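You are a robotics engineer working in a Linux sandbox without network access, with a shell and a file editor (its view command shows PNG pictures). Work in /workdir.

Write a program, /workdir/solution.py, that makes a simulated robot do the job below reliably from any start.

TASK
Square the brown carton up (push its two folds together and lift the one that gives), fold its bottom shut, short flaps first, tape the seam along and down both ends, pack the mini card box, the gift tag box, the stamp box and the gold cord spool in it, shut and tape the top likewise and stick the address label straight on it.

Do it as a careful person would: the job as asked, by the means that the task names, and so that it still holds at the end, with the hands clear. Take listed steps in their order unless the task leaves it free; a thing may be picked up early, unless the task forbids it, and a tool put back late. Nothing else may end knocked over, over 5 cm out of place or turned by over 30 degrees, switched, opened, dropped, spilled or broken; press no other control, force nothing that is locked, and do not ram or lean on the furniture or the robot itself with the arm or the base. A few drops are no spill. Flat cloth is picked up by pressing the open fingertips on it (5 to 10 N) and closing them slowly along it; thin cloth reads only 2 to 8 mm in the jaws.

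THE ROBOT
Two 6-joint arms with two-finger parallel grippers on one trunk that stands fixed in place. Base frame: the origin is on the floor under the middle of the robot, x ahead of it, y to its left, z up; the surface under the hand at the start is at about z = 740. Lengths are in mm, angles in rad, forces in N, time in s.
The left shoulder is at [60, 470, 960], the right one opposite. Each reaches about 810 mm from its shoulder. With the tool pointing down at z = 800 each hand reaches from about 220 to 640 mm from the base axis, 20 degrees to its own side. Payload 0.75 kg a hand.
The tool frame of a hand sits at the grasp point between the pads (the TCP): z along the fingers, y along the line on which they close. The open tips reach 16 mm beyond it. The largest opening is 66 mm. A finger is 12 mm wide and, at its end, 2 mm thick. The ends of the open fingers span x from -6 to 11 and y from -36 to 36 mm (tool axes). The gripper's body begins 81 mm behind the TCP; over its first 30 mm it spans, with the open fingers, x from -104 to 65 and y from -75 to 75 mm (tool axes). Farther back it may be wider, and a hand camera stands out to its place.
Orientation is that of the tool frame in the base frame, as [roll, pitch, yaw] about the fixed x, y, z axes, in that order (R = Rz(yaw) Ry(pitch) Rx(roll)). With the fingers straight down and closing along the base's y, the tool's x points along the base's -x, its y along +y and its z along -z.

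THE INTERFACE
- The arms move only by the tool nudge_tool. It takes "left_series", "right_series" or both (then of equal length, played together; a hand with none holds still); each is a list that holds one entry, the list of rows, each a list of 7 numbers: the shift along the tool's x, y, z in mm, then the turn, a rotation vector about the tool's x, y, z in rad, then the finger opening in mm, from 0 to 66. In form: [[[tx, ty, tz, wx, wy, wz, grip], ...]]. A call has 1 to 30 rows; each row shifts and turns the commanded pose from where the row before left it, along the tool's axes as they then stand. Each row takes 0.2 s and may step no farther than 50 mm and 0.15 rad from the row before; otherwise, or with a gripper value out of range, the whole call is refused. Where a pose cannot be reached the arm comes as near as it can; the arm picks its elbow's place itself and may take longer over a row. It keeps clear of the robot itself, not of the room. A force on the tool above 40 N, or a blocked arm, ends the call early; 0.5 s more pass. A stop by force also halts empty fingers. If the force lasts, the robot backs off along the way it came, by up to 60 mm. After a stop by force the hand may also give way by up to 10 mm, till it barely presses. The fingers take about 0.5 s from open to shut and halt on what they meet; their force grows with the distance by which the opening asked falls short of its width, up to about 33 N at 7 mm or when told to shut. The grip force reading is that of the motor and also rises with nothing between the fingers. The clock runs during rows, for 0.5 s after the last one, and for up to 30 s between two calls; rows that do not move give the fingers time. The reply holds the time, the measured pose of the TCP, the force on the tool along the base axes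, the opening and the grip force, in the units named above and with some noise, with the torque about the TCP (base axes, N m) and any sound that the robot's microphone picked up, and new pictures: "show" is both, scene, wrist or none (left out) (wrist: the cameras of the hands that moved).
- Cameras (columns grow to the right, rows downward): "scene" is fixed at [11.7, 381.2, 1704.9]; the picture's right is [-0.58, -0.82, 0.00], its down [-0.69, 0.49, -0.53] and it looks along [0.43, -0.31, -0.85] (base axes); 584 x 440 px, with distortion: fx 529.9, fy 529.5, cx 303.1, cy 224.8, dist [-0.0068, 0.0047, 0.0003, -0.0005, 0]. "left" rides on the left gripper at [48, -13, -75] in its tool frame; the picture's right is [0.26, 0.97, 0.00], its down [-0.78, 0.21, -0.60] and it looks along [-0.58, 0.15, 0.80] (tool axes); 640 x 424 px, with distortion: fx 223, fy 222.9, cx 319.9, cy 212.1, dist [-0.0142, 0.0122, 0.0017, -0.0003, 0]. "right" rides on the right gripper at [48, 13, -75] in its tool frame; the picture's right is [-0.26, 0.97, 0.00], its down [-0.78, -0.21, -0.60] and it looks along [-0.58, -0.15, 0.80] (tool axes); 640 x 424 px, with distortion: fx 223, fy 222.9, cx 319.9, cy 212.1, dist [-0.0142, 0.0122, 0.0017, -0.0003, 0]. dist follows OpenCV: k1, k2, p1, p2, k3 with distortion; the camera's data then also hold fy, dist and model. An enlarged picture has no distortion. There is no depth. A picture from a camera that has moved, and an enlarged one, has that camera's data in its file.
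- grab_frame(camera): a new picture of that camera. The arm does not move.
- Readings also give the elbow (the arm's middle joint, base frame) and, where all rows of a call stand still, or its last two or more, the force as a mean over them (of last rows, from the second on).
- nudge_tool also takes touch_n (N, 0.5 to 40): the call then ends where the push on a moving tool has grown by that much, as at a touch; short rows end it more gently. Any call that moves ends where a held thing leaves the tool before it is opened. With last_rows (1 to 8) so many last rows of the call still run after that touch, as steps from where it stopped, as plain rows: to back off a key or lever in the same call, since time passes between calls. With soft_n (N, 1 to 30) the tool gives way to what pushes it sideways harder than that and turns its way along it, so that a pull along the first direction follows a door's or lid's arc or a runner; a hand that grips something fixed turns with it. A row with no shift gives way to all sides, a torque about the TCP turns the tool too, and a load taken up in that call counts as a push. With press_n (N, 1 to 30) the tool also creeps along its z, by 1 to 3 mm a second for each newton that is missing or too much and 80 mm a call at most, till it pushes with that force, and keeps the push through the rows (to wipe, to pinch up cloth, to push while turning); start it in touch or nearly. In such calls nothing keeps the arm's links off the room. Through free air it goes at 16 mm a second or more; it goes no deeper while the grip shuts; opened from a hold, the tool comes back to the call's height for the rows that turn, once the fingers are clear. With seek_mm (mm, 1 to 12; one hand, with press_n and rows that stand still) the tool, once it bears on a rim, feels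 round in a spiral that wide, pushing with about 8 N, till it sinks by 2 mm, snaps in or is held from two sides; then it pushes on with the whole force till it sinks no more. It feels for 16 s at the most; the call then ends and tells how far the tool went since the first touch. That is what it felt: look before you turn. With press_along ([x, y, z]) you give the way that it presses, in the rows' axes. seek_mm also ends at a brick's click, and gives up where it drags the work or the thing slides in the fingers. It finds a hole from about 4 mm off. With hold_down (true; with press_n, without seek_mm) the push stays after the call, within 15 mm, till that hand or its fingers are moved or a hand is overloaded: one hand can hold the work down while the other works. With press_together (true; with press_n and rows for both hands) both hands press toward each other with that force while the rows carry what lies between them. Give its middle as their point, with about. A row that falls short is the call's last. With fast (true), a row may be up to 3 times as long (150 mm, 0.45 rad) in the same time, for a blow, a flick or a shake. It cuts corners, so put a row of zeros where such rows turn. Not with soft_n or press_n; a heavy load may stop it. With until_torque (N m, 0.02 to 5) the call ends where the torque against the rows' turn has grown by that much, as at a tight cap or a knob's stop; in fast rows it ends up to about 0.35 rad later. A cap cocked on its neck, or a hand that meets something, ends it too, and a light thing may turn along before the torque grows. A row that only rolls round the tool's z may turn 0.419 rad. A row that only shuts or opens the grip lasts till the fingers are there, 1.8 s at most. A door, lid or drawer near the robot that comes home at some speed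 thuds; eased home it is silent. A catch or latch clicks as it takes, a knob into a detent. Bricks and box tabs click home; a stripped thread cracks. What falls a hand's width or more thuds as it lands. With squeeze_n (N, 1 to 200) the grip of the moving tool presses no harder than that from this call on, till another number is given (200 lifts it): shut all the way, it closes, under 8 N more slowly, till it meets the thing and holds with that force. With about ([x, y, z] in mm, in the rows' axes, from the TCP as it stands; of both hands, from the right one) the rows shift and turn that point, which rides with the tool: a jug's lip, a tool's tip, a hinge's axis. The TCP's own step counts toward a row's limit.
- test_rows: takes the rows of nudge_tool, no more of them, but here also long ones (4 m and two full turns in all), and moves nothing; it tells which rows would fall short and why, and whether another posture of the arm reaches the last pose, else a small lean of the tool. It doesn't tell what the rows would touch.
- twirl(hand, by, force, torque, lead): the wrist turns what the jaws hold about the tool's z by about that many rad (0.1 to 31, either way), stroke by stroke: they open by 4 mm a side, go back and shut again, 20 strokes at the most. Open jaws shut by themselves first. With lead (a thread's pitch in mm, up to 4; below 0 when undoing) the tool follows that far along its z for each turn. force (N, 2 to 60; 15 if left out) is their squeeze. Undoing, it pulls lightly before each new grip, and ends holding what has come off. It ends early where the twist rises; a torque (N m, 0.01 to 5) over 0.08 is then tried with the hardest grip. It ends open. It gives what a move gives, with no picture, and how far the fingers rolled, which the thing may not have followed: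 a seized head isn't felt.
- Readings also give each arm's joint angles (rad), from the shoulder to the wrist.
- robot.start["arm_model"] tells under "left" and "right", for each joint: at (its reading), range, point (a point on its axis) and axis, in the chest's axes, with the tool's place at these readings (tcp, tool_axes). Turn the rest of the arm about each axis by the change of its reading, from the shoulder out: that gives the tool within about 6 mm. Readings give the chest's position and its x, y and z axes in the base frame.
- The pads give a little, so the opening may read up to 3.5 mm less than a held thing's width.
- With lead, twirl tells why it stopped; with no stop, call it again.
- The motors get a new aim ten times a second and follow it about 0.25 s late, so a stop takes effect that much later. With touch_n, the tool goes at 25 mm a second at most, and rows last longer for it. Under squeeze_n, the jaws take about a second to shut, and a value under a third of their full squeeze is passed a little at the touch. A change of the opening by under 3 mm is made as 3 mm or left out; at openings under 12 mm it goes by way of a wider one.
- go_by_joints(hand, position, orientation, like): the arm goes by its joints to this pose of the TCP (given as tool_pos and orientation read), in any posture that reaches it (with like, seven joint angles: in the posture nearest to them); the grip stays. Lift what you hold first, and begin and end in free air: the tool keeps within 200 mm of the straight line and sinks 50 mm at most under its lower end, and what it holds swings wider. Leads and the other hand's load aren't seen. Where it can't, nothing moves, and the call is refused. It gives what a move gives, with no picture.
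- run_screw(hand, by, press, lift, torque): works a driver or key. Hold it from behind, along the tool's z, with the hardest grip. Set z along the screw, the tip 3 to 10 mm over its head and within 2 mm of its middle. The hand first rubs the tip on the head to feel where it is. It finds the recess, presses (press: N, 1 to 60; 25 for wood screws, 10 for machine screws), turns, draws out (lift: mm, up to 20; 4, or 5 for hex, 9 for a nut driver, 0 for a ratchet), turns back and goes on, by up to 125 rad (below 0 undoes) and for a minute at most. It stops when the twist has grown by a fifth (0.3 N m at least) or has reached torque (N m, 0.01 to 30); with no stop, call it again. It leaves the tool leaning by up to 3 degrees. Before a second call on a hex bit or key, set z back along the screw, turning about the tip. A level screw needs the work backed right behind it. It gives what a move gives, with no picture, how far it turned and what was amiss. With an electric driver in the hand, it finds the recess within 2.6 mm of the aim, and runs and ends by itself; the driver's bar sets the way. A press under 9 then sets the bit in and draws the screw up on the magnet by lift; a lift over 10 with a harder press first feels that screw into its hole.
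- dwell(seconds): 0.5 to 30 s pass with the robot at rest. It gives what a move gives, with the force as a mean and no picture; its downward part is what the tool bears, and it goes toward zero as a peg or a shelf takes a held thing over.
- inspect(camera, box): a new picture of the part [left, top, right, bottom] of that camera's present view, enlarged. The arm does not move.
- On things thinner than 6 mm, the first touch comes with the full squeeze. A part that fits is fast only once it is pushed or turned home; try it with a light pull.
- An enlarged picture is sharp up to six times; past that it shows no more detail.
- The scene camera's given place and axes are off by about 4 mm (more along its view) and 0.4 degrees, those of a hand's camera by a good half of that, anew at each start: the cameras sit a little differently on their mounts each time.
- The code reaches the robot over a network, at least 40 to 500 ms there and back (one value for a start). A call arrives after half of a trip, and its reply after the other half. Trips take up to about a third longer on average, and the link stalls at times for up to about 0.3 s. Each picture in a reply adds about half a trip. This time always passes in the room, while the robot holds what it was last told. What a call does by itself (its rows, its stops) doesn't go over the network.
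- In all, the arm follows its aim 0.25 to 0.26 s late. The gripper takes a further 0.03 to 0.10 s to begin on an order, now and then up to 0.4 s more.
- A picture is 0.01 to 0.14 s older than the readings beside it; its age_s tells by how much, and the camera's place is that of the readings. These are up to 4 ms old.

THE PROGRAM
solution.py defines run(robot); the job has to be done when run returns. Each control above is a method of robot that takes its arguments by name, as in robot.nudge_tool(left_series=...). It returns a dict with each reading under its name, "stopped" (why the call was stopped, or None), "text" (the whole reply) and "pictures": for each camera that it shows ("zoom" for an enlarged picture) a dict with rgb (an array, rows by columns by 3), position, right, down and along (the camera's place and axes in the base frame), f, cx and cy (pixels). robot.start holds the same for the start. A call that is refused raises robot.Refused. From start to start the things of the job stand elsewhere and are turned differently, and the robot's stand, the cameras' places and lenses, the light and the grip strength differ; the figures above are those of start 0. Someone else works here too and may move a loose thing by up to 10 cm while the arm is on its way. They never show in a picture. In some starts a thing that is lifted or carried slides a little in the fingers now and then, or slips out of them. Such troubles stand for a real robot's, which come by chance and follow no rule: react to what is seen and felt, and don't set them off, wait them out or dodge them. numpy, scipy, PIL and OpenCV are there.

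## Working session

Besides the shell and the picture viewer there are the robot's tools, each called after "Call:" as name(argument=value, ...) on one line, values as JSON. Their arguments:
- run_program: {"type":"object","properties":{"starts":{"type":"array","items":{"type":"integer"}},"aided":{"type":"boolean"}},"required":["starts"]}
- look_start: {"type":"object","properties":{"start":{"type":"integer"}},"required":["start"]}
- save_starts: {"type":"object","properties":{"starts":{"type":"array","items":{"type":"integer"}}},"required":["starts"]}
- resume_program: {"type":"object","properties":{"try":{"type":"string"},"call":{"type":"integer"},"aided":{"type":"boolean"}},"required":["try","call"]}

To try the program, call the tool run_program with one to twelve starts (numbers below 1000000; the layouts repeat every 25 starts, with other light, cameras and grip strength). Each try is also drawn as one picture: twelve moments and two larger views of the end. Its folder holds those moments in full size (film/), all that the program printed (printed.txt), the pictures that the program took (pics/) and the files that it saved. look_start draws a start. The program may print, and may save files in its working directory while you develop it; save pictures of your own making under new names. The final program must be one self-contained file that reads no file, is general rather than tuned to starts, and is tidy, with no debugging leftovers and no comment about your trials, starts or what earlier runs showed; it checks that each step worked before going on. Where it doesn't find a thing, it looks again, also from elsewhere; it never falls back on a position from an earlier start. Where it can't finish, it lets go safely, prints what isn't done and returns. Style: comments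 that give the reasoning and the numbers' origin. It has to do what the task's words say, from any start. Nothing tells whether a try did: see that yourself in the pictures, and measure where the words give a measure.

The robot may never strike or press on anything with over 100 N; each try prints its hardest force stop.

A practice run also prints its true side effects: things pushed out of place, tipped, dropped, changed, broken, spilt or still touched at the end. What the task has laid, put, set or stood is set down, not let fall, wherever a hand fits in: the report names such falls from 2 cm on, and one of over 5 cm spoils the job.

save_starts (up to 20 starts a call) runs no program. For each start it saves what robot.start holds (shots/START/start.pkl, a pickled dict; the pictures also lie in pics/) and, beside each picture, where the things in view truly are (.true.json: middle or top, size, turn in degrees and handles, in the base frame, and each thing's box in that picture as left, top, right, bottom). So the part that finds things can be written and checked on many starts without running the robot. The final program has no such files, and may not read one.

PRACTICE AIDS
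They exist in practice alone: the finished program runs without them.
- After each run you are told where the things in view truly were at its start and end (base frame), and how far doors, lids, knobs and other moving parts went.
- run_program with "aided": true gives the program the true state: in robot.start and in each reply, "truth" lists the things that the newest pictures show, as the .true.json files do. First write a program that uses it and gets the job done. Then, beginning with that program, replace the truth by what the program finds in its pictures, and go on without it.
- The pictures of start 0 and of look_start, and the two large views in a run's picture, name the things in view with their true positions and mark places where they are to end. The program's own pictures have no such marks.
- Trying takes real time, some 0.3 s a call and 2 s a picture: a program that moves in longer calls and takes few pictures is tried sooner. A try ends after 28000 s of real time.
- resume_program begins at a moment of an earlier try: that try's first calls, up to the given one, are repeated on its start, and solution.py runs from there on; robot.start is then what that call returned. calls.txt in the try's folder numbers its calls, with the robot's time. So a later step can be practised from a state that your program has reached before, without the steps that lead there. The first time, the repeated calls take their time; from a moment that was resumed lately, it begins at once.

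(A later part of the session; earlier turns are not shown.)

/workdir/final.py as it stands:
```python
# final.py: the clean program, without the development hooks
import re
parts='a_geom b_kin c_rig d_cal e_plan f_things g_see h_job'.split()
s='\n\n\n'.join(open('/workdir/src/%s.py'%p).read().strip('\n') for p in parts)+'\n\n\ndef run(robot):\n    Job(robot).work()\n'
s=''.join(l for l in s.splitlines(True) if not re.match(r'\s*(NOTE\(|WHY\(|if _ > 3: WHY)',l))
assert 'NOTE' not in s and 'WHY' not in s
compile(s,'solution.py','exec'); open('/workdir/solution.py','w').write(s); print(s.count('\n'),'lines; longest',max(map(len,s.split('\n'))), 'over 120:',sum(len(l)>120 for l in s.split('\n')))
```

Call:
run_program(starts=[289,287,274,279,295,277], aided=true)

```text
start 289: the program ran to its end; ended at 637 s after 347 calls; force stops 0; side effects: swap gun is still touched; picture: runs/114_start289/film.png
truly, at the start (base frame, mm): brown carton middle [469.0, -40.0, 742.0], turned -74.0 degrees; mini card box middle [567.0, 236.0, 761.0], turned -94.0 degrees; brown carton inside top [426.0, -53.0, 823.0], turned -74.0 degrees; gift tag box middle [477.0, 240.0, 758.0], turned -99.0 degrees; stamp box middle [394.0, 296.0, 759.0], turned -92.0 degrees; gold cord spool middle [384.0, 202.0, 761.0], turned 84.0 degrees; address label middle [371.0, -535.0, 815.0], turned -91.0 degrees; brown carton left bottom flap middle [376.0, -36.0, 748.0], turned to 0.0 degrees (shut 90.0, open 0.0); brown carton left wall middle [460.0, -12.0, 748.0], turned to 2.0 degrees (shut 90.0, open 0.0); goods tray middle [477.0, 245.0, 745.0], turned -96.0 degrees; brown carton front bottom flap middle [381.0, -66.0, 742.0], turned to 0.0 degrees (shut 90.0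, open 0.0); brown carton left top flap middle [544.0, 13.0, 748.0], turned to 0.0 degrees (shut 90.0, open 0.0); brown carton back bottom flap middle [426.0, -220.0, 751.0], turned to 0.0 degrees (shut 90.0, open 0.0); brown carton front top flap middle [556.0, -15.0, 742.0], turned to 0.0 degrees (shut 90.0, open 0.0); brown carton right bottom flap middle [438.0, -247.0, 745.0], turned to -0.0 degrees (shut 90.0, open 0.0); brown carton back wall middle [514.0, -194.0, 751.0], turned to 178.0 degrees (shut 90.0, open 0.0)
truly, at the end (base frame, mm): brown carton middle [368.0, -89.0, 871.0], turned -33.0 degrees; mini card box middle [567.0, 236.0, 761.0], turned -94.0 degrees; brown carton inside top [413.0, -21.0, 916.0], turned -33.0 degrees; gift tag box middle [477.0, 240.0, 758.0], turned -99.0 degrees; stamp box middle [394.0, 296.0, 759.0], turned -92.0 degrees; address label middle [371.0, -535.0, 815.0], turned -91.0 degrees; red tape gun middle [584.0, -406.0, 1142.0], turned -33.0 degrees; brown carton back bottom flap middle [441.0, 10.0, 922.0], turned to 90.3 degrees (shut 90.0, open 0.0); brown carton back wall middle [463.0, 44.0, 871.0], turned to 92.4 degrees (shut 90.0, open 0.0); brown carton right bottom flap middle [476.0, -60.0, 917.0], turned to 92.2 degrees (shut 90.0, open 0.0); brown carton left bottom flap middle [355.0, 15.0, 918.0], turned to 90.6 degrees (shut 90.0, open 0.0); brown carton front bottom flap middle [390.0, -55.0, 922.0], turned to 90.3 degrees (shut 90.0, open 0.0); brown carton right wall middle [509.0, -84.0, 871.0], turned to 87.6 degrees (shut 90.0, open 0.0); brown carton left wall middle [322.0, 39.0, 871.0], turned to 87.6 degrees (shut 90.0, open 0.0); brown carton right top flap middle [509.0, -84.0, 784.0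], turned to -0.0 degrees (shut 90.0, open 0.0); brown carton left top flap middle [322.0, 39.0, 784.0], turned to 0.0 degrees (shut 90.0, open 0.0)
truly, parts that move: brown carton left bottom flap turns from 90 (shut) to 0 (open) degrees: 0 at the start, 0 to 151.9 on the way, 90.6 at the end; brown carton left wall turns from 90 (shut) to 0 (open) degrees: 2 at the start, 2 to 135 on the way, 87.6 at the end; brown carton front bottom flap turns from 90 (shut) to 0 (open) degrees: 0 at the start, -48.5 to 90.3 on the way, 90.3 at the end; brown carton left top flap turns from 90 (shut) to 0 (open) degrees: 0 at the start, 0 to 0 on the way, 0 at the end; brown carton back bottom flap turns from 90 (shut) to 0 (open) degrees: 0 at the start, -39.4 to 90.4 on the way, 90.3 at the end; brown carton front top flap turns from 90 (shut) to 0 (open) degrees: 0 at the start, -2 to 3.5 on the way, 3.4 at the end; brown carton right bottom flap turns from 90 (shut) to 0 (open) degrees: -0 at the start, -0.1 to 154.7 on the way, 92.2 at the end; brown carton back wall turns from 90 (shut) to 0 (open) degrees: 178 at the start, 45 to 178 on the way, 92.4 at the end
Trouble: a move did not run through.
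Trouble: a move did not run through.
Trouble: a move did not run through.
Trouble: a move did not run through.
Trouble: a move did not run through.
Not done: fold and tape the bottom, pack the mini card box, pack the gift tag box, pack the stamp box, pack the gold cord spool, shut and tape the top, stick the label on.

start 287: the program ran to its end; ended at 1300 s after 723 calls; force stops 0; side effects: none; picture: runs/114_start287/film.png
truly, at the start (base frame, mm): brown carton middle [423.0, 40.0, 742.0], turned -105.0 degrees; mini card box middle [572.0, 298.0, 761.0], turned -81.0 degrees; brown carton inside top [380.0, 51.0, 823.0], turned -105.0 degrees; gift tag box middle [483.0, 282.0, 758.0], turned -86.0 degrees; stamp box middle [390.0, 319.0, 759.0], turned -79.0 degrees; gold cord spool middle [402.0, 224.0, 761.0], turned 97.0 degrees; address label middle [377.0, -493.0, 815.0], turned -98.0 degrees; brown carton back bottom flap middle [293.0, -91.0, 751.0], turned to 0.0 degrees (shut 90.0, open 0.0); brown carton back wall middle [381.0, -115.0, 751.0], turned to 178.0 degrees (shut 90.0, open 0.0); brown carton front bottom flap middle [335.0, 64.0, 742.0], turned to 0.0 degrees (shut 90.0, open 0.0); brown carton left bottom flap middle [346.0, 92.0, 748.0], turned to 0.0 degrees (shut 90.0, open 0.0); brown carton left wall middle [431.0, 69.0, 748.0], turned to 2.0 degrees (shut 90.0, open 0.0); brown carton back top flap middle [469.0, -138.0, 751.0], turned to 0.0 degrees (shut 90.0, open 0.0); brown carton front top flap middle [511.0, 16.0, 742.0], turned to 0.0 degrees (shut 90.0, open 0.0); brown carton left top flap middle [515.0, 46.0, 748.0], turned to 0.0 degrees (shut 90.0, open 0.0); goods tray middle [483.0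, 287.0, 745.0], turned -83.0 degrees
truly, at the end (base frame, mm): brown carton middle [460.0, 55.0, 792.0], turned -37.0 degrees; address label middle [390.0, -43.0, 845.0], turned 53.0 degrees; brown carton left top flap middle [358.0, 32.0, 839.0], turned to 90.0 degrees (shut 90.0, open 0.0); brown carton back top flap middle [392.0, -47.0, 843.0], turned to 90.3 degrees (shut 90.0, open 0.0); brown carton front top flap middle [436.0, 23.0, 843.0], turned to 90.2 degrees (shut 90.0, open 0.0); brown carton left wall middle [324.0, 55.0, 792.0], turned to 87.6 degrees (shut 90.0, open 0.0); brown carton right top flap middle [470.0, -56.0, 837.0], turned to 93.2 degrees (shut 90.0, open 0.0); brown carton back wall middle [367.0, -79.0, 792.0], turned to 92.4 degrees (shut 90.0, open 0.0); brown carton right wall middle [503.0, -79.0, 792.0], turned to 87.6 degrees (shut 90.0, open 0.0); red tape gun middle [454.0, -345.0, 769.0], turned -2.0 degrees; brown carton left bottom flap middle [358.0, 32.0, 745.0], turned to 89.7 degrees (shut 90.0, open 0.0); goods tray middle [483.0, 287.0, 745.0], turned -83.0 degrees; label feeder middle [403.0, -497.0, 777.0], turned -98.0 degrees
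truly, parts that move: brown carton back bottom flap turns from 90 (shut) to 0 (open) degrees: 0 at the start, -41.6 to 90.3 on the way, 90 at the end; brown carton back wall turns from 90 (shut) to 0 (open) degrees: 178 at the start, 45 to 178 on the way, 92.4 at the end; brown carton front bottom flap turns from 90 (shut) to 0 (open) degrees: 0 at the start, -48.5 to 90.3 on the way, 90 at the end; brown carton left bottom flap turns from 90 (shut) to 0 (open) degrees: 0 at the start, 0 to 151.8 on the way, 89.7 at the end; brown carton left wall turns from 90 (shut) to 0 (open) degrees: 2 at the start, 2 to 135 on the way, 87.6 at the end; brown carton back top flap turns from 90 (shut) to 0 (open) degrees: 0 at the start, -48.1 to 90.4 on the way, 90.3 at the end; brown carton front top flap turns from 90 (shut) to 0 (open) degrees: 0 at the start, -41.7 to 90.4 on the way, 90.2 at the end; brown carton left top flap turns from 90 (shut) to 0 (open) degrees: 0 at the start, 0 to 109.6 on the way, 90 at the end
The carton is packed, taped and labelled; the label is 0.0 degrees off the seam.

start 274: the program ran to its end; ended at 1593 s after 629 calls; force stops 0; side effects: none; picture: runs/114_start274/film.png
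truly, at the start (base frame, mm): brown carton middle [464.0, 185.0, 742.0], turned -104.0 degrees; mini card box middle [605.0, 472.0, 761.0], turned -76.0 degrees; brown carton inside top [421.0, 196.0, 823.0], turned -104.0 degrees; gift tag box middle [518.0, 448.0, 758.0], turned -81.0 degrees; stamp box middle [422.0, 476.0, 759.0], turned -74.0 degrees; gold cord spool middle [442.0, 383.0, 761.0], turned 102.0 degrees; address label middle [426.0, -382.0, 815.0], turned -79.0 degrees; brown carton back bottom flap middle [336.0, 52.0, 751.0], turned to 0.0 degrees (shut 90.0, open 0.0); brown carton back wall middle [425.0, 30.0, 751.0], turned to 178.0 degrees (shut 90.0, open 0.0); brown carton right wall middle [417.0, 0.0, 745.0], turned to 2.0 degrees (shut 90.0, open 0.0); goods tray middle [517.0, 453.0, 745.0], turned -78.0 degrees; brown carton front bottom flap middle [375.0, 207.0, 742.0], turned to 0.0 degrees (shut 90.0, open 0.0); brown carton right top flap middle [502.0, -21.0, 745.0], turned to -0.0 degrees (shut 90.0, open 0.0); brown carton back top flap middle [513.0, 7.0, 751.0], turned to 0.0 degrees (shut 90.0, open 0.0); brown carton left bottom flap middle [387.0, 235.0, 748.0], turned to 0.0 degrees (shut 90.0, open 0.0); brown carton left wall middle [471.0, 214.0, 748.0], turned to 2.0 degrees (shut 90.0, open 0.0)
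truly, at the end (base frame, mm): brown carton middle [350.0, 214.0, 742.0], turned -127.0 degrees; mini card box middle [605.0, 472.0, 761.0], turned -76.0 degrees; gift tag box middle [518.0, 448.0, 758.0], turned -81.0 degrees; stamp box middle [422.0, 476.0, 759.0], turned -74.0 degrees; gold cord spool middle [442.0, 383.0, 761.0], turned 102.0 degrees; address label middle [426.0, -382.0, 815.0], turned -79.0 degrees; brown carton back wall middle [347.0, 209.0, 905.0], turned to 92.3 degrees (shut 90.0, open 0.0); brown carton back top flap middle [420.0, 154.0, 905.0], turned to 0.3 degrees (shut 90.0, open 0.0); brown carton back bottom flap middle [306.0, 240.0, 865.0], turned to 90.3 degrees (shut 90.0, open 0.0); brown carton left wall middle [416.0, 301.0, 824.0], turned to 87.7 degrees (shut 90.0, open 0.0); brown carton left bottom flap middle [354.0, 297.0, 822.0], turned to 90.0 degrees (shut 90.0, open 0.0); brown carton left top flap middle [485.0, 248.0, 824.0], turned to 1.1 degrees (shut 90.0, open 0.0); brown carton right wall middle [281.0, 122.0, 824.0], turned to 87.7 degrees (shut 90.0, open 0.0); brown carton right top flap middle [351.0, 70.0, 823.0], turned to -0.2 degrees (shut 90.0, open 0.0); brown carton front bottom flap middle [310.0, 245.0, 782.0], turned to 90.2 degrees (shut 90.0, open 0.0); red tape gun middle [510.0, -192.0, 769.0], turned -13.0 degrees
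truly, parts that move: brown carton back bottom flap turns from 90 (shut) to 0 (open) degrees: 0 at the start, -46.5 to 90.4 on the way, 90.3 at the end; brown carton back wall turns from 90 (shut) to 0 (open) degrees: 178 at the start, 45 to 178 on the way, 92.3 at the end; brown carton right wall turns from 90 (shut) to 0 (open) degrees: 2 at the start, 2 to 135 on the way, 87.7 at the end; brown carton front bottom flap turns from 90 (shut) to 0 (open) degrees: 0 at the start, -48.2 to 90.3 on the way, 90.2 at the end; brown carton right top flap turns from 90 (shut) to 0 (open) degrees: -0 at the start, -0.2 to -0 on the way, -0.2 at the end; brown carton back top flap turns from 90 (shut) to 0 (open) degrees: 0 at the start, -1.8 to 2.5 on the way, 0.3 at the end; brown carton left bottom flap turns from 90 (shut) to 0 (open) degrees: 0 at the start, 0 to 151.5 on the way, 90 at the end; brown carton left wall turns from 90 (shut) to 0 (open) degrees: 2 at the start, 2 to 135 on the way, 87.7 at the end
Trouble: a move did not run through.
Trouble: the tape did not run off in one piece.
Trouble: the cameras do not find the carton.
Trouble: the cameras do not find the carton.
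Trouble: the cameras do not find the carton.
Trouble: the cameras do not find the carton.
Trouble: the cameras do not find the carton.
Not done: fold and tape the bottom, pack the mini card box, pack the gift tag box, pack the stamp box, pack the gold cord spool, shut and tape the top, stick the label on.

start 279: the program ran to its end; ended at 1391 s after 724 calls; force stops 0; side effects: none; picture: runs/114_start279/film.png
truly, at the start (base frame, mm): brown carton middle [364.0, 157.0, 742.0], turned -82.0 degrees; mini card box middle [487.0, 445.0, 761.0], turned -79.0 degrees; brown carton inside top [320.0, 151.0, 823.0], turned -82.0 degrees; gift tag box middle [399.0, 426.0, 758.0], turned -84.0 degrees; stamp box middle [304.0, 460.0, 759.0], turned -77.0 degrees; gold cord spool middle [319.0, 366.0, 761.0], turned 99.0 degrees; address label middle [357.0, -382.0, 815.0], turned -90.0 degrees; brown carton back bottom flap middle [295.0, -14.0, 751.0], turned to 0.0 degrees (shut 90.0, open 0.0); brown carton front bottom flap middle [274.0, 144.0, 742.0], turned to 0.0 degrees (shut 90.0, open 0.0); brown carton back wall middle [386.0, -2.0, 751.0], turned to 178.0 degrees (shut 90.0, open 0.0); brown carton left bottom flap middle [273.0, 175.0, 748.0], turned to 0.0 degrees (shut 90.0, open 0.0); brown carton left wall middle [360.0, 187.0, 748.0], turned to 2.0 degrees (shut 90.0, open 0.0); brown carton back top flap middle [476.0, 11.0, 751.0], turned to 0.0 degrees (shut 90.0, open 0.0); brown carton front top flap middle [454.0, 169.0, 742.0], turned to 0.0 degrees (shut 90.0, open 0.0); brown carton left top flap middle [447.0, 199.0, 748.0], turned to 0.0 degrees (shut 90.0, open 0.0); red tape gun middle [411.0, -179.0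, 769.0], turned 3.0 degrees
truly, at the end (base frame, mm): brown carton middle [449.0, 110.0, 792.0], turned -37.0 degrees; address label middle [380.0, 10.0, 845.0], turned 53.0 degrees; brown carton left top flap middle [346.0, 87.0, 839.0], turned to 89.9 degrees (shut 90.0, open 0.0); brown carton back top flap middle [380.0, 8.0, 843.0], turned to 90.2 degrees (shut 90.0, open 0.0); brown carton front top flap middle [424.0, 78.0, 843.0], turned to 90.2 degrees (shut 90.0, open 0.0); brown carton right top flap middle [458.0, -1.0, 839.0], turned to 90.3 degrees (shut 90.0, open 0.0); brown carton left wall middle [313.0, 111.0, 792.0], turned to 87.6 degrees (shut 90.0, open 0.0); brown carton back wall middle [355.0, -24.0, 792.0], turned to 92.4 degrees (shut 90.0, open 0.0); red tape gun middle [419.0, -174.0, 769.0], turned 9.0 degrees; brown carton right wall middle [491.0, -25.0, 792.0], turned to 87.6 degrees (shut 90.0, open 0.0); label feeder middle [383.0, -382.0, 777.0], turned -90.0 degrees; goods tray middle [398.0, 431.0, 745.0], turned -81.0 degrees
truly, parts that move: brown carton back bottom flap turns from 90 (shut) to 0 (open) degrees: 0 at the start, -43 to 90.4 on the way, 90 at the end; brown carton front bottom flap turns from 90 (shut) to 0 (open) degrees: 0 at the start, -49 to 90.3 on the way, 90 at the end; brown carton back wall turns from 90 (shut) to 0 (open) degrees: 178 at the start, 45 to 178 on the way, 92.4 at the end; brown carton left bottom flap turns from 90 (shut) to 0 (open) degrees: 0 at the start, 0 to 151.8 on the way, 89.7 at the end; brown carton left wall turns from 90 (shut) to 0 (open) degrees: 2 at the start, 2 to 135 on the way, 87.6 at the end; brown carton back top flap turns from 90 (shut) to 0 (open)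 degrees: 0 at the start, -47.6 to 90.4 on the way, 90.2 at the end; brown carton front top flap turns from 90 (shut) to 0 (open) degrees: 0 at the start, -49 to 90.3 on the way, 90.2 at the end; brown carton left top flap turns from 90 (shut) to 0 (open) degrees: 0 at the start, 0 to 109.7 on the way, 89.9 at the end
The carton is packed, taped and labelled; the label is 0.6 degrees off the seam.

start 295: the program ran to its end; ended at 1282 s after 712 calls; force stops 0; side effects: none; picture: runs/114_start295/film.png
truly, at the start (base frame, mm): brown carton middle [432.0, 30.0, 742.0], turned -90.0 degrees; mini card box middle [505.0, 285.0, 761.0], turned -86.0 degrees; brown carton inside top [387.0, 30.0, 823.0], turned -90.0 degrees; gift tag box middle [416.0, 277.0, 758.0], turned -91.0 degrees; stamp box middle [326.0, 322.0, 759.0], turned -84.0 degrees; gold cord spool middle [329.0, 227.0, 761.0], turned 92.0 degrees; address label middle [346.0, -517.0, 815.0], turned -98.0 degrees; brown carton back bottom flap middle [340.0, -129.0, 751.0], turned to 0.0 degrees (shut 90.0, open 0.0); brown carton right bottom flap middle [343.0, -160.0, 745.0], turned to -0.0 degrees (shut 90.0, open 0.0); brown carton back wall middle [431.0, -130.0, 751.0], turned to 178.0 degrees (shut 90.0, open 0.0); brown carton front bottom flap middle [341.0, 30.0, 742.0], turned to 0.0 degrees (shut 90.0, open 0.0); brown carton left bottom flap middle [345.0, 60.0, 748.0], turned to 0.0 degrees (shut 90.0, open 0.0); goods tray middle [415.0, 282.0, 745.0], turned -88.0 degrees; brown carton back top flap middle [522.0, -131.0, 751.0], turned to 0.0 degrees (shut 90.0, open 0.0); brown carton left wall middle [432.0, 60.0, 748.0], turned to 2.0 degrees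 (shut 90.0, open 0.0); red tape gun middle [418.0, -303.0, 769.0], turned -14.0 degrees
truly, at the end (base frame, mm): brown carton middle [468.0, 58.0, 792.0], turned -35.0 degrees; address label middle [400.0, -44.0, 845.0], turned 55.0 degrees; brown carton left top flap middle [366.0, 32.0, 839.0], turned to 89.9 degrees (shut 90.0, open 0.0); brown carton back top flap middle [402.0, -46.0, 843.0], turned to 90.2 degrees (shut 90.0, open 0.0); brown carton front top flap middle [444.0, 24.0, 843.0], turned to 90.2 degrees (shut 90.0, open 0.0); brown carton back wall middle [378.0, -79.0, 792.0], turned to 92.4 degrees (shut 90.0, open 0.0); brown carton right top flap middle [480.0, -54.0, 837.0], turned to 92.8 degrees (shut 90.0, open 0.0); brown carton left wall middle [332.0, 54.0, 792.0], turned to 87.6 degrees (shut 90.0, open 0.0); red tape gun middle [426.0, -307.0, 769.0], turned -14.0 degrees; goods tray middle [415.0, 282.0, 745.0], turned -88.0 degrees; brown carton right wall middle [514.0, -76.0, 792.0], turned to 87.6 degrees (shut 90.0, open 0.0); label feeder middle [371.0, -521.0, 777.0], turned -98.0 degrees
truly, parts that move: brown carton back bottom flap turns from 90 (shut) to 0 (open) degrees: 0 at the start, -37.7 to 90.4 on the way, 90 at the end; brown carton right bottom flap turns from 90 (shut) to 0 (open) degrees: -0 at the start, -0.1 to 154.6 on the way, 89.7 at the end; brown carton back wall turns from 90 (shut) to 0 (open) degrees: 178 at the start, 45 to 178 on the way, 92.4 at the end; brown carton front bottom flap turns from 90 (shut) to 0 (open) degrees: 0 at the start, -49 to 90.3 on the way, 90 at the end; brown carton left bottom flap turns from 90 (shut) to 0 (open) degrees: 0 at the start, 0 to 151.8 on the way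, 89.7 at the end; brown carton back top flap turns from 90 (shut) to 0 (open) degrees: 0 at the start, -48.5 to 90.4 on the way, 90.2 at the end; brown carton left wall turns from 90 (shut) to 0 (open) degrees: 2 at the start, 2 to 135 on the way, 87.6 at the end; brown carton right wall turns from 90 (shut) to 0 (open) degrees: 2 at the start, 2 to 135 on the way, 87.6 at the end
The carton is packed, taped and labelled; the label is 0.6 degrees off the seam.

start 277: the program ran to its end; ended at 1418 s after 776 calls; force stops 0; side effects: none; picture: runs/114_start277/film.png
truly, at the start (base frame, mm): brown carton middle [469.0, -43.0, 742.0], turned -76.0 degrees; mini card box middle [532.0, 256.0, 761.0], turned -88.0 degrees; brown carton inside top [426.0, -54.0, 823.0], turned -76.0 degrees; gift tag box middle [442.0, 252.0, 758.0], turned -93.0 degrees; stamp box middle [354.0, 300.0, 759.0], turned -86.0 degrees; gold cord spool middle [354.0, 205.0, 761.0], turned 90.0 degrees; address label middle [381.0, -545.0, 815.0], turned -81.0 degrees; brown carton front bottom flap middle [381.0, -66.0, 742.0], turned to 0.0 degrees (shut 90.0, open 0.0); brown carton back bottom flap middle [420.0, -221.0, 751.0], turned to 0.0 degrees (shut 90.0, open 0.0); brown carton left bottom flap middle [377.0, -36.0, 748.0], turned to 0.0 degrees (shut 90.0, open 0.0); brown carton left wall middle [462.0, -14.0, 748.0], turned to 2.0 degrees (shut 90.0, open 0.0); brown carton back wall middle [509.0, -198.0, 751.0], turned to 178.0 degrees (shut 90.0, open 0.0); goods tray middle [442.0, 257.0, 745.0], turned -90.0 degrees; red tape gun middle [451.0, -383.0, 769.0], turned 4.0 degrees; brown carton left top flap middle [546.0, 7.0, 748.0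], turned to 0.0 degrees (shut 90.0, open 0.0); brown carton front top flap middle [558.0, -21.0, 742.0], turned to 0.0 degrees (shut 90.0, open 0.0)
truly, at the end (base frame, mm): brown carton middle [470.0, 18.0, 792.0], turned -35.0 degrees; address label middle [403.0, -83.0, 845.0], turned -126.0 degrees; brown carton left top flap middle [368.0, -8.0, 839.0], turned to 89.9 degrees (shut 90.0, open 0.0); brown carton back top flap middle [404.0, -86.0, 843.0], turned to 90.2 degrees (shut 90.0, open 0.0); brown carton front top flap middle [446.0, -15.0, 843.0], turned to 90.2 degrees (shut 90.0, open 0.0); brown carton left wall middle [334.0, 14.0, 792.0], turned to 87.6 degrees (shut 90.0, open 0.0); brown carton back wall middle [380.0, -119.0, 792.0], turned to 92.4 degrees (shut 90.0, open 0.0); brown carton right top flap middle [482.0, -93.0, 837.0], turned to 93.0 degrees (shut 90.0, open 0.0); brown carton right wall middle [516.0, -115.0, 792.0], turned to 87.6 degrees (shut 90.0, open 0.0); goods tray middle [442.0, 257.0, 745.0], turned -90.0 degrees; red tape gun middle [472.0, -381.0, 769.0], turned 12.0 degrees; label feeder middle [407.0, -541.0, 777.0], turned -81.0 degrees
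truly, parts that move: brown carton front bottom flap turns from 90 (shut) to 0 (open) degrees: 0 at the start, -49.5 to 90.4 on the way, 90 at the end; brown carton back bottom flap turns from 90 (shut) to 0 (open) degrees: 0 at the start, -39.1 to 90.4 on the way, 90 at the end; brown carton left bottom flap turns from 90 (shut) to 0 (open) degrees: 0 at the start, 0 to 151.2 on the way, 89.7 at the end; brown carton left wall turns from 90 (shut) to 0 (open) degrees: 2 at the start, 2 to 135 on the way, 87.6 at the end; brown carton back wall turns from 90 (shut) to 0 (open) degrees: 178 at the start, 45 to 178 on the way, 92.4 at the end; brown carton left top flap turns from 90 (shut) to 0 (open) degrees: 0 at the start, 0 to 109.7 on the way, 89.9 at the end; brown carton front top flap turns from 90 (shut) to 0 (open) degrees: 0 at the start, -41.6 to 90.3 on the way, 90.2 at the end; brown carton back top flap turns from 90 (shut) to 0 (open) degrees: 0 at the start, -48.4 to 90.4 on the way, 90.2 at the end
Trouble: a move did not run through.
Trouble: a move did not run through.
The carton is packed, taped and labelled; the label is 0.4 degrees off the seam.
```

```bash
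cd /workdir && python3 final.py; grep -n "==" runs/114_start289/log.txt | tail -3; awk '/== .* seal/{p=1} p' runs/114_start289/log.txt | cut -c1-260 | head -70
```

```text
2830 lines; longest 120 over 120: 0
116:== 168 fold_short left True
126:== 190 crease_long 
144:== 230 seal 
== 230 seal 
   pick look right 0.05 (-165,62,0)
located [234] tape [620 -445] -5 e[0 -2 1]
   unmoved carton 0.79 [ 0.  1. -1.] 0.33
   strip 123.83 73.78
   shut [-42.7   -3.32   2.16] 0.84
carton [246] K[414 -20 872] hd -36 up[0 0 57] skew 87 F0[90,90,90,90] err 5
   pick take up the tape gun right 2.86 (0,9,45,-15)
   unmoved tape gun 0.84 [ 2.  0. -1.] 0.17
   pick take up the tape gun right 3.09 (0,7,45,-15)
       #0 short -2 ball[ 8 62 -86] at[ 444 -471 848] strain 1.1[ 7 29 111 -169 -39 4]
       #1 short 1 ball[ 16 71 -78] at[ 457 -482 852] strain 0.0[ -2 29 104 -142 -56 -5]
       #2 short 4 ball[ 8 62 -86] at[ 455 -496 863] strain 0.0[ -13 34 101 -116 -74 -11]
   pick take up the tape gun right 3.09 (0,7,45,-15)
       #0 short -2 ball[ 8 62 -86] at[ 444 -471 848] strain 1.1[ 7 29 111 -169 -39 4]
       #1 short 1 ball[ 16 71 -78] at[ 457 -482 852] strain 0.0[ -2 29 104 -142 -56 -5]
       #2 short 4 ball[ 8 62 -86] at[ 455 -496 863] strain 0.0[ -13 34 101 -116 -74 -11]
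   grasp tape gun [ 1. -1.  1.] [ 2. -1.  3.]
   grasp tape gun [-1.  1. -1.] [2. 0. 2.]
   held gun 0.60 [  3.7  -2.7 -13.    1.6  -9.8  -0.5]
 roller [263] [147 -17 34] axis [1 -57 9] w22 err [2 -9 -3 3 -16 -1]
   held gun 0.75 [ 0.4 -0.3 -8.2 -1.9 -4.7 -0.8]
 roller [267] [143 -5 -10] axis [3 -57 3] w22 err [2 -3 -5 3 -3 -5]
   [call 270] heard: rip
   lay (125.30,-42) [114.  -2. -33.]
   [call 271] heard: rip
   lay (125.30,-42) [ 91.  -1. -17.]
   [call 272] heard: rip
   lay (125.30,-5) [86. -1. 16.]
   held gun 0.82 [ 2.6  0.5 -2.1 -0.4 -7.5  1.9]
 roller [276] [113 -19 22] axis [2 -57 7] w22 err [3 -2 -3 4 -1 -4]
   lay (96,11.80) [99. -1.  8.]
   [call 280] heard: rip
   lay (88,11.80) [102.  -1.   8.]
   [call 281] heard: rip, rip
   lay (20,11.80) [29. -1.  9.]
   held gun 0.86 [-0.7  1.1 -2.3  0.1 -0.6 -1.4]
 roller [286] [17 -3 20] axis [0 -57 1] w22 err [4 1 -2 5 2 -2]
   pick hold the carton left 0.24 z[-0.29 -0.68 -0.67] y[-0.1   0.72 -0.69]
   lay (26,11.80) [27.  1. 10.]
   [call 293] heard: rip, rip
   lay (-40,11.80) [-37.   0.  11.]
   [call 294] heard: rip, rip
   lay (-110,11.80) [-111.    0.   10.]
   held gun 0.86 [ 0.6  1.1  2.5  0.1 -0.3  1. ]
 roller [298] [-142 -3 0] axis [0 -57 -1] w22 err [6 -1 3 6 -1 5]
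   [call 303] heard: rip
   lay (-125.30,-25) [-121.   -1.  -13.]
   lay (-125.30,-25) [-106.    0.    9.]
   [call 305] heard: rip
   lay (-125.30,-43) [-106.    1.   -2.]
   [call 309] heard: snap
   [call 312] right hand out of reach, approached as far as the arm can: row 19 (row 19: joint 5 at its end (1 is at the shoulder); short by 19.0 mm and 0.035 rad)
A move ended early: out of reach.
Trouble: a move did not run through.
   ['seal', 'put_back', 'travel', 'ran']
   strip 163.47 198.77
   strip 163.51 198.79
   strip 163.45 198.78
   strip 163.50 198.77
   seek 0.77
carton [320] K[414 -25 872] hd -34 up[-1 -1 57] skew 88 F0[90,90,90,90] err 6
   [call 321] right hand out of reach, approached as far as the arm can: row 4 (row 4: joint 5 at its end (1 is at the shoulder); short by 40.0 mm and 0.07 rad)
A move ended early: out of reach.
Trouble: a move did not run through.
   ['recover', 'put_back', 'travel', 'ran']
   strip 203.24 244.06
   strip 203.43 244.07
   seek 0.78
carton [328] K[415 -24 871] hd -34 up[-1 -1 57] skew 88 F0[90,90,90,90] err 5
```

```bash
cd /workdir && awk '/== .* seal/{p=1} p' runs/114_start274/log.txt | grep -v "pick look" | cut -c1-220 | head -90; grep -h -A2 "ended early" runs/114_start277/log.txt | cut -c1-200
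```

```text
== 268 seal 
located [272] tape [635 -273] -13 e[4 -5 2]
   unmoved carton 0.81 [-1.  0. -0.] 0.36
   strip 186.21 125.92
   shut [-41.31  -1.94   2.75] 0.82
carton [286] K[398 2 870] hd -36 up[0 0 57] skew 87 F0[90,90,90,90] err 12 TRUE K[393 3 871] hd -36 up[0 0 57] skew 88 F0[92,90,90,90] F1[?,?,0,9]
   pick take up the tape gun right 3.50 (-5,7,45,-15)
       #0 short -14 ball[-16 -71 -78] at[ 466 -142 859] strain 1.2[ 30 40 86 -169 -53 36]
       #2 short 4 ball[ 56 13 -81] at[ 535 -304 871] strain 0.0[ 12 34 100 -97 -56 -3]
   unmoved tape gun 0.88 [ 1. -0. -1.] 0.22
   pick take up the tape gun right 3.42 (-10,4,60,-15)
       #0 short -17 ball[-16 -71 -78] at[ 473 -139 855] strain 1.2[ 30 44 80 -169 -61 36]
   pick take up the tape gun right 3.42 (-10,4,60,-15)
       #0 short -17 ball[-16 -71 -78] at[ 473 -139 855] strain 1.2[ 30 44 80 -169 -61 36]
   grasp tape gun [ 1. -3. -3.] [2. 0. 3.]
   grasp tape gun [ 2.  3. -2.] [1. 1. 3.]
   held gun 0.85 [ 1.5 -1.6 -0.1 -0.9  3.4 -0.3]
 roller [305] [147 12 34] axis [0 -57 -5] w22 err [6 -1 -3 6 -1 -2]
   held gun 0.83 [-0.6  0.2 -0.2  0.3 -0.2 -0.1]
 roller [309] [144 4 -12] axis [0 -57 -1] w22 err [4 -1 -2 6 0 -3]
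   lay (125.30,-42) [105.   1. -35.]
   [call 313] heard: rip
   lay (125.30,-42) [ 84.   0. -17.]
   [call 314] heard: rip
   lay (125.30,-5) [80.  0. 17.]
   held gun 0.77 [ 7.8 -0.  -0.6  0.2  1.3  0.9]
 roller [318] [109 7 17] axis [1 -57 -2] w22 err [5 0 -3 6 0 -3]
   lay (96,11.80) [98. -2. 11.]
   [call 323] heard: rip
   lay (88,11.80) [100.  -1.   9.]
   [call 324] heard: rip, rip
   lay (20,11.80) [29. -1.  9.]
   held gun 0.88 [ 0.3 -0.2 -1.1  0.3  0.1 -1.5]
 roller [329] [16 0 20] axis [-1 -57 0] w22 err [6 1 -4 6 2 -4]
   pick hold the carton left 0.23 z[-0.26 -0.56 -0.79] y[-0.12  0.83 -0.54]
   lay (26,11.80) [28.  2. 10.]
   [call 335] heard: rip, rip
   lay (-40,11.80) [-35.  -2.  10.]
   [call 336] heard: rip, rip
   lay (-110,11.80) [-109.   -1.    7.]
   held gun 0.83 [-0.6  0.9  0.9  0.1 -0.8  1.2]
 roller [340] [-141 -3 0] axis [-1 -57 -1] w22 err [8 2 -1 8 4 -1]
   lay (-125.30,-25) [-110.    0.  -14.]
   [call 345] heard: snap, rip
   lay (-125.30,-25) [-94.   1.   7.]
   lay (-125.30,-43) [-94.   1.  -1.]
Trouble: the tape did not run off in one piece.
   ['seal', 'tape', 'lay']
   strip 191.74 243.76
   strip 191.83 243.74
   strip 190.92 243.75
   strip 191.69 243.75
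   seek 0.79
carton [352] K[401 3 870] hd -35 up[0 0 57] skew 88 F0[90,90,90,90] err 6
   [call 353] heard: snap
   strip 351.22 406.31
   fit 406.31 0.78
carton [364] K[384 14 870] hd -42 up[0 0 57] skew 88 F0[90,90,90,90] err 10
== 364 seal 
located [368] tape [638 -271] -12 e[4 -4 2]
   unmoved carton 0.64 [-0.  0.  0.] 0.03
   strip 135.53 166.83
   shut [-41.78  -3.43   3.83] 0.78
carton [382] K[383 9 870] hd -42 up[0 1 57] skew 88 F0[90,90,90,90] err 12 TRUE K[378 12 871] hd -42 up[0 0 57] skew 88 F0[92,90,90,90] F1[?,?,0,9]
   pick take up the tape gun right 3.52 (-5,7,45,-15)
       #0 short -20 ball[ 5 14 7] at[ 466 -216 762] strain 1.3[ 30 41 86 -169 -53 35]
       #2 short 4 ball[ 56 13 -81] at[ 538 -303 871] strain 0.0[ 12 35 99 -98 -57 -2]
   unmoved tape gun 0.88 [ 2. -1. -0.] 0.11
   pick take up the tape gun right 3.44 (-10,4,60,-15)
       #0 short -19 ball[ 5 14 7] at[ 464 -216 762] strain 1.2[ 29 44 79 -169 -62 36]
   pick take up the tape gun right 3.42 (-10,4,60,-15)
       #0 short -19 ball[ 5 14 7] at[ 461 -216 762] strain 1.2[ 30 44 80 -169 -61 36]
   grasp tape gun [ 1. -3. -4.] [3. 1. 3.]
   grasp tape gun [-0.  2.  0.] [2. 1. 3.]
   held gun 0.85 [-0.4 -1.3 -2.1 -0.8  1.7 -0.2]
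 roller [400] [150 6 32] axis [1 -57 -2] w22 err [5 0 -3 6 1 -2]
   held gun 0.84 [-0.2 -0.2  0.1  0.   0.1  0.1]
 roller [404] [145 3 -14] axis [0 -57 -1] w22 err [5 0 -3 6 0 -2]
   lay (125.30,-42) [104.  -0. -32.]
   [call 408] heard: rip
   lay (125.30,-42) [ 83.   0. -17.]
   [call 409] heard: rip
   lay (125.30,-5) [81. -0. 19.]
   held gun 0.83 [ 7.2  0.2 -1.   0.2  1.3  0.6]
 roller [413] [106 7 17] axis [-1 -57 -1] w22 err [6 1 -3 6 1 -3]
   lay (96,11.80) [98. -0. 13.]
   [call 418] heard: rip
   lay (88,11.80) [98.  1.  9.]
   [call 419] heard: rip, rip
   lay (20,11.80) [29. -3.  8.]
A move ended early: stopped in row 5 (left hand): the held thing left the tool; the commanded pose is now the measured one.
Trouble: a move did not run through.
   ['pack', 'travel', 'ran']
--
A move ended early: stopped in row 4 (left hand): the held thing left the tool; the commanded pose is now the measured one.
Trouble: a move did not run through.
   ['pack', 'move', 'ran']
```

```bash
cd /workdir && grep -n "TRUE" runs/114_start274/log.txt | cut -c1-220 | head -14; grep -n "==" runs/114_start274/log.txt | tr '\n' ' '; awk '/call 419/{p=1} p' runs/114_start274/log.txt | grep -v "pick look\|strip " | cut -c1-200 | head -32; grep -h "grasp" runs/114_*/log.txt | sed 's/\[/ /g;s/\]/ /g' | awk '{print $2, $(NF-3)}' | sort -k2,2n | head -4 | tr '\n' ';'
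```

```text
56:carton [129] K[399 -1 872] hd -90 up[0 0 57] skew 85 F0[2,-1,0,-14] err 15 TRUE K[393 2 871] hd -89 up[0 0 57] skew 84 F0[2,-1,0,0] F1[0,?,0,?]
130:carton [286] K[398 2 870] hd -36 up[0 0 57] skew 87 F0[90,90,90,90] err 12 TRUE K[393 3 871] hd -36 up[0 0 57] skew 88 F0[92,90,90,90] F1[?,?,0,9]
191:carton [382] K[383 9 870] hd -42 up[0 1 57] skew 88 F0[90,90,90,90] err 12 TRUE K[378 12 871] hd -42 up[0 0 57] skew 88 F0[92,90,90,90] F1[?,?,0,9]
241:carton [461] K[384 10 870] hd -42 up[0 1 57] skew 88 F0[90,90,90,90] err 380 TRUE K[349 212 824] hd -127 up[0 57 0] skew 88 F0[90,90,90,90] F1[0,0,?,?]
250:carton [469] K[384 10 870] hd -42 up[0 1 57] skew 88 F0[90,90,90,90] err 380 TRUE K[349 212 824] hd -127 up[0 57 0] skew 88 F0[90,90,90,?] F1[0,0,?,?]
258:carton [477] K[384 10 870] hd -42 up[0 1 57] skew 88 F0[90,90,90,90] err 380 TRUE K[349 212 824] hd -127 up[0 57 0] skew 88 F0[90,90,90,90] F1[0,0,?,?]
265:carton [485] K[384 10 870] hd -42 up[0 1 57] skew 88 F0[90,90,90,90] err 380 TRUE K[349 212 824] hd -127 up[0 57 0] skew 88 F0[90,90,90,?] F1[0,0,1,?]
272:carton [489] K[384 10 870] hd -42 up[0 1 57] skew 88 F0[90,90,90,90] err 380 TRUE K[349 212 823] hd -127 up[0 57 0] skew 88 F0[90,90,90,?] F1[0,0,1,?]
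279:carton [497] K[384 10 870] hd -42 up[0 1 57] skew 88 F0[90,90,90,90] err 380 TRUE K[349 212 824] hd -127 up[0 57 0] skew 88 F0[90,90,90,90] F1[0,0,1,?]
286:carton [505] K[384 10 870] hd -42 up[0 1 57] skew 88 F0[90,90,90,90] err 380 TRUE K[349 212 824] hd -127 up[0 57 0] skew 88 F0[90,90,90,90] F1[0,0,1,?]
294:carton [513] K[384 10 870] hd -42 up[0 1 57] skew 88 F0[90,90,90,90] err 380 TRUE K[349 212 824] hd -127 up[0 57 0] skew 88 F0[90,90,90,90] F1[0,0,1,?]
301:carton [521] K[384 10 870] hd -42 up[0 1 57] skew 88 F0[90,90,90,90] err 380 TRUE K[349 212 824] hd -127 up[0 57 0] skew 88 F0[90,90,90,90] F1[0,0,1,?]
306:carton [525] K[384 10 870] hd -42 up[0 1 57] skew 88 F0[90,90,90,90] err 380 TRUE K[349 212 824] hd -127 up[0 57 0] skew 88 F0[90,90,90,90] F1[0,0,1,?]
313:carton [533] K[384 10 870] hd -42 up[0 1 57] skew 88 F0[90,90,90,90] err 380 TRUE K[349 212 824] hd -127 up[0 57 0] skew 88 F0[90,90,90,90] F1[0,0,1,?]
1:== 0 survey  21:== 61 square_up  39:== 100 stand_up  47:== 115 flare  70:== 151 flare  87:== 184 fold_short right True 97:== 206 fold_short left True 106:== 228 crease_long  124:== 268 seal  185:== 364 seal     [call 419] heard: rip, rip
   lay (20,11.80) [29. -3.  8.]
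   held gun 0.86 [ 2.  -0.3 -0.8  0.3  0.  -2.3]
 roller [424] [15 1 21] axis [0 -57 0] w22 err [5 2 -4 6 2 -4]
   pick hold the carton left 0.23 z[-0.36 -0.65 -0.67] y[ 0.01  0.71 -0.7 ]
   lay (26,11.80) [29.  1.  9.]
   [call 431] heard: rip, rip
   lay (-40,11.80) [-33.   2.   9.]
   [call 432] heard: rip, rip
   lay (-110,11.80) [-113.   -2.    4.]
   held gun 0.84 [-1.9  1.   1.2  0.3 -0.5  1.4]
 roller [436] [-142 -2 3] axis [-1 -57 0] w22 err [8 3 -1 7 4 0]
   lay (-125.30,-25) [-111.   -0.  -15.]
   [call 440] heard: rip
   lay (-125.30,-25) [-96.  -0.   8.]
   lay (-125.30,-43) [-93.   1.  -2.]
   [call 444] heard: snap
   [call 455] heard: thud
   fit -75.25 0.12
   seek 0.26
   seek 0.45
carton [461] K[384 10 870] hd -42 up[0 1 57] skew 88 F0[90,90,90,90] err 380 TRUE K[349 212 824] hd -127 up[0 57 0] skew 88 F0[90,90,90,90] F1[0,0,?,?]
   fit -75.30 0.12
   seek 0.26
   seek 0.44
carton [469] K[384 10 870] hd -42 up[0 1 57] skew 88 F0[90,90,90,90] err 380 TRUE K[349 212 824] hd -127 up[0 57 0] skew 88 F0[90,90,90,?] F1[0,0,?,?]
   fit -98.09 0.07
   seek 0.28
   seek 0.37
carton [477] K[384 10 870] hd -42 up[0 1 57] skew 88 F0[90,90,90,90] err 380 TRUE K[349 212 824] hd -127 up[0 57 0] skew 88 F0[90,90,90,90] F1[0,0,?,?]
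   fit -92.17 0.09
   seek 0
mini -5.;mini -4.;tape -4.;gold -3.;
```

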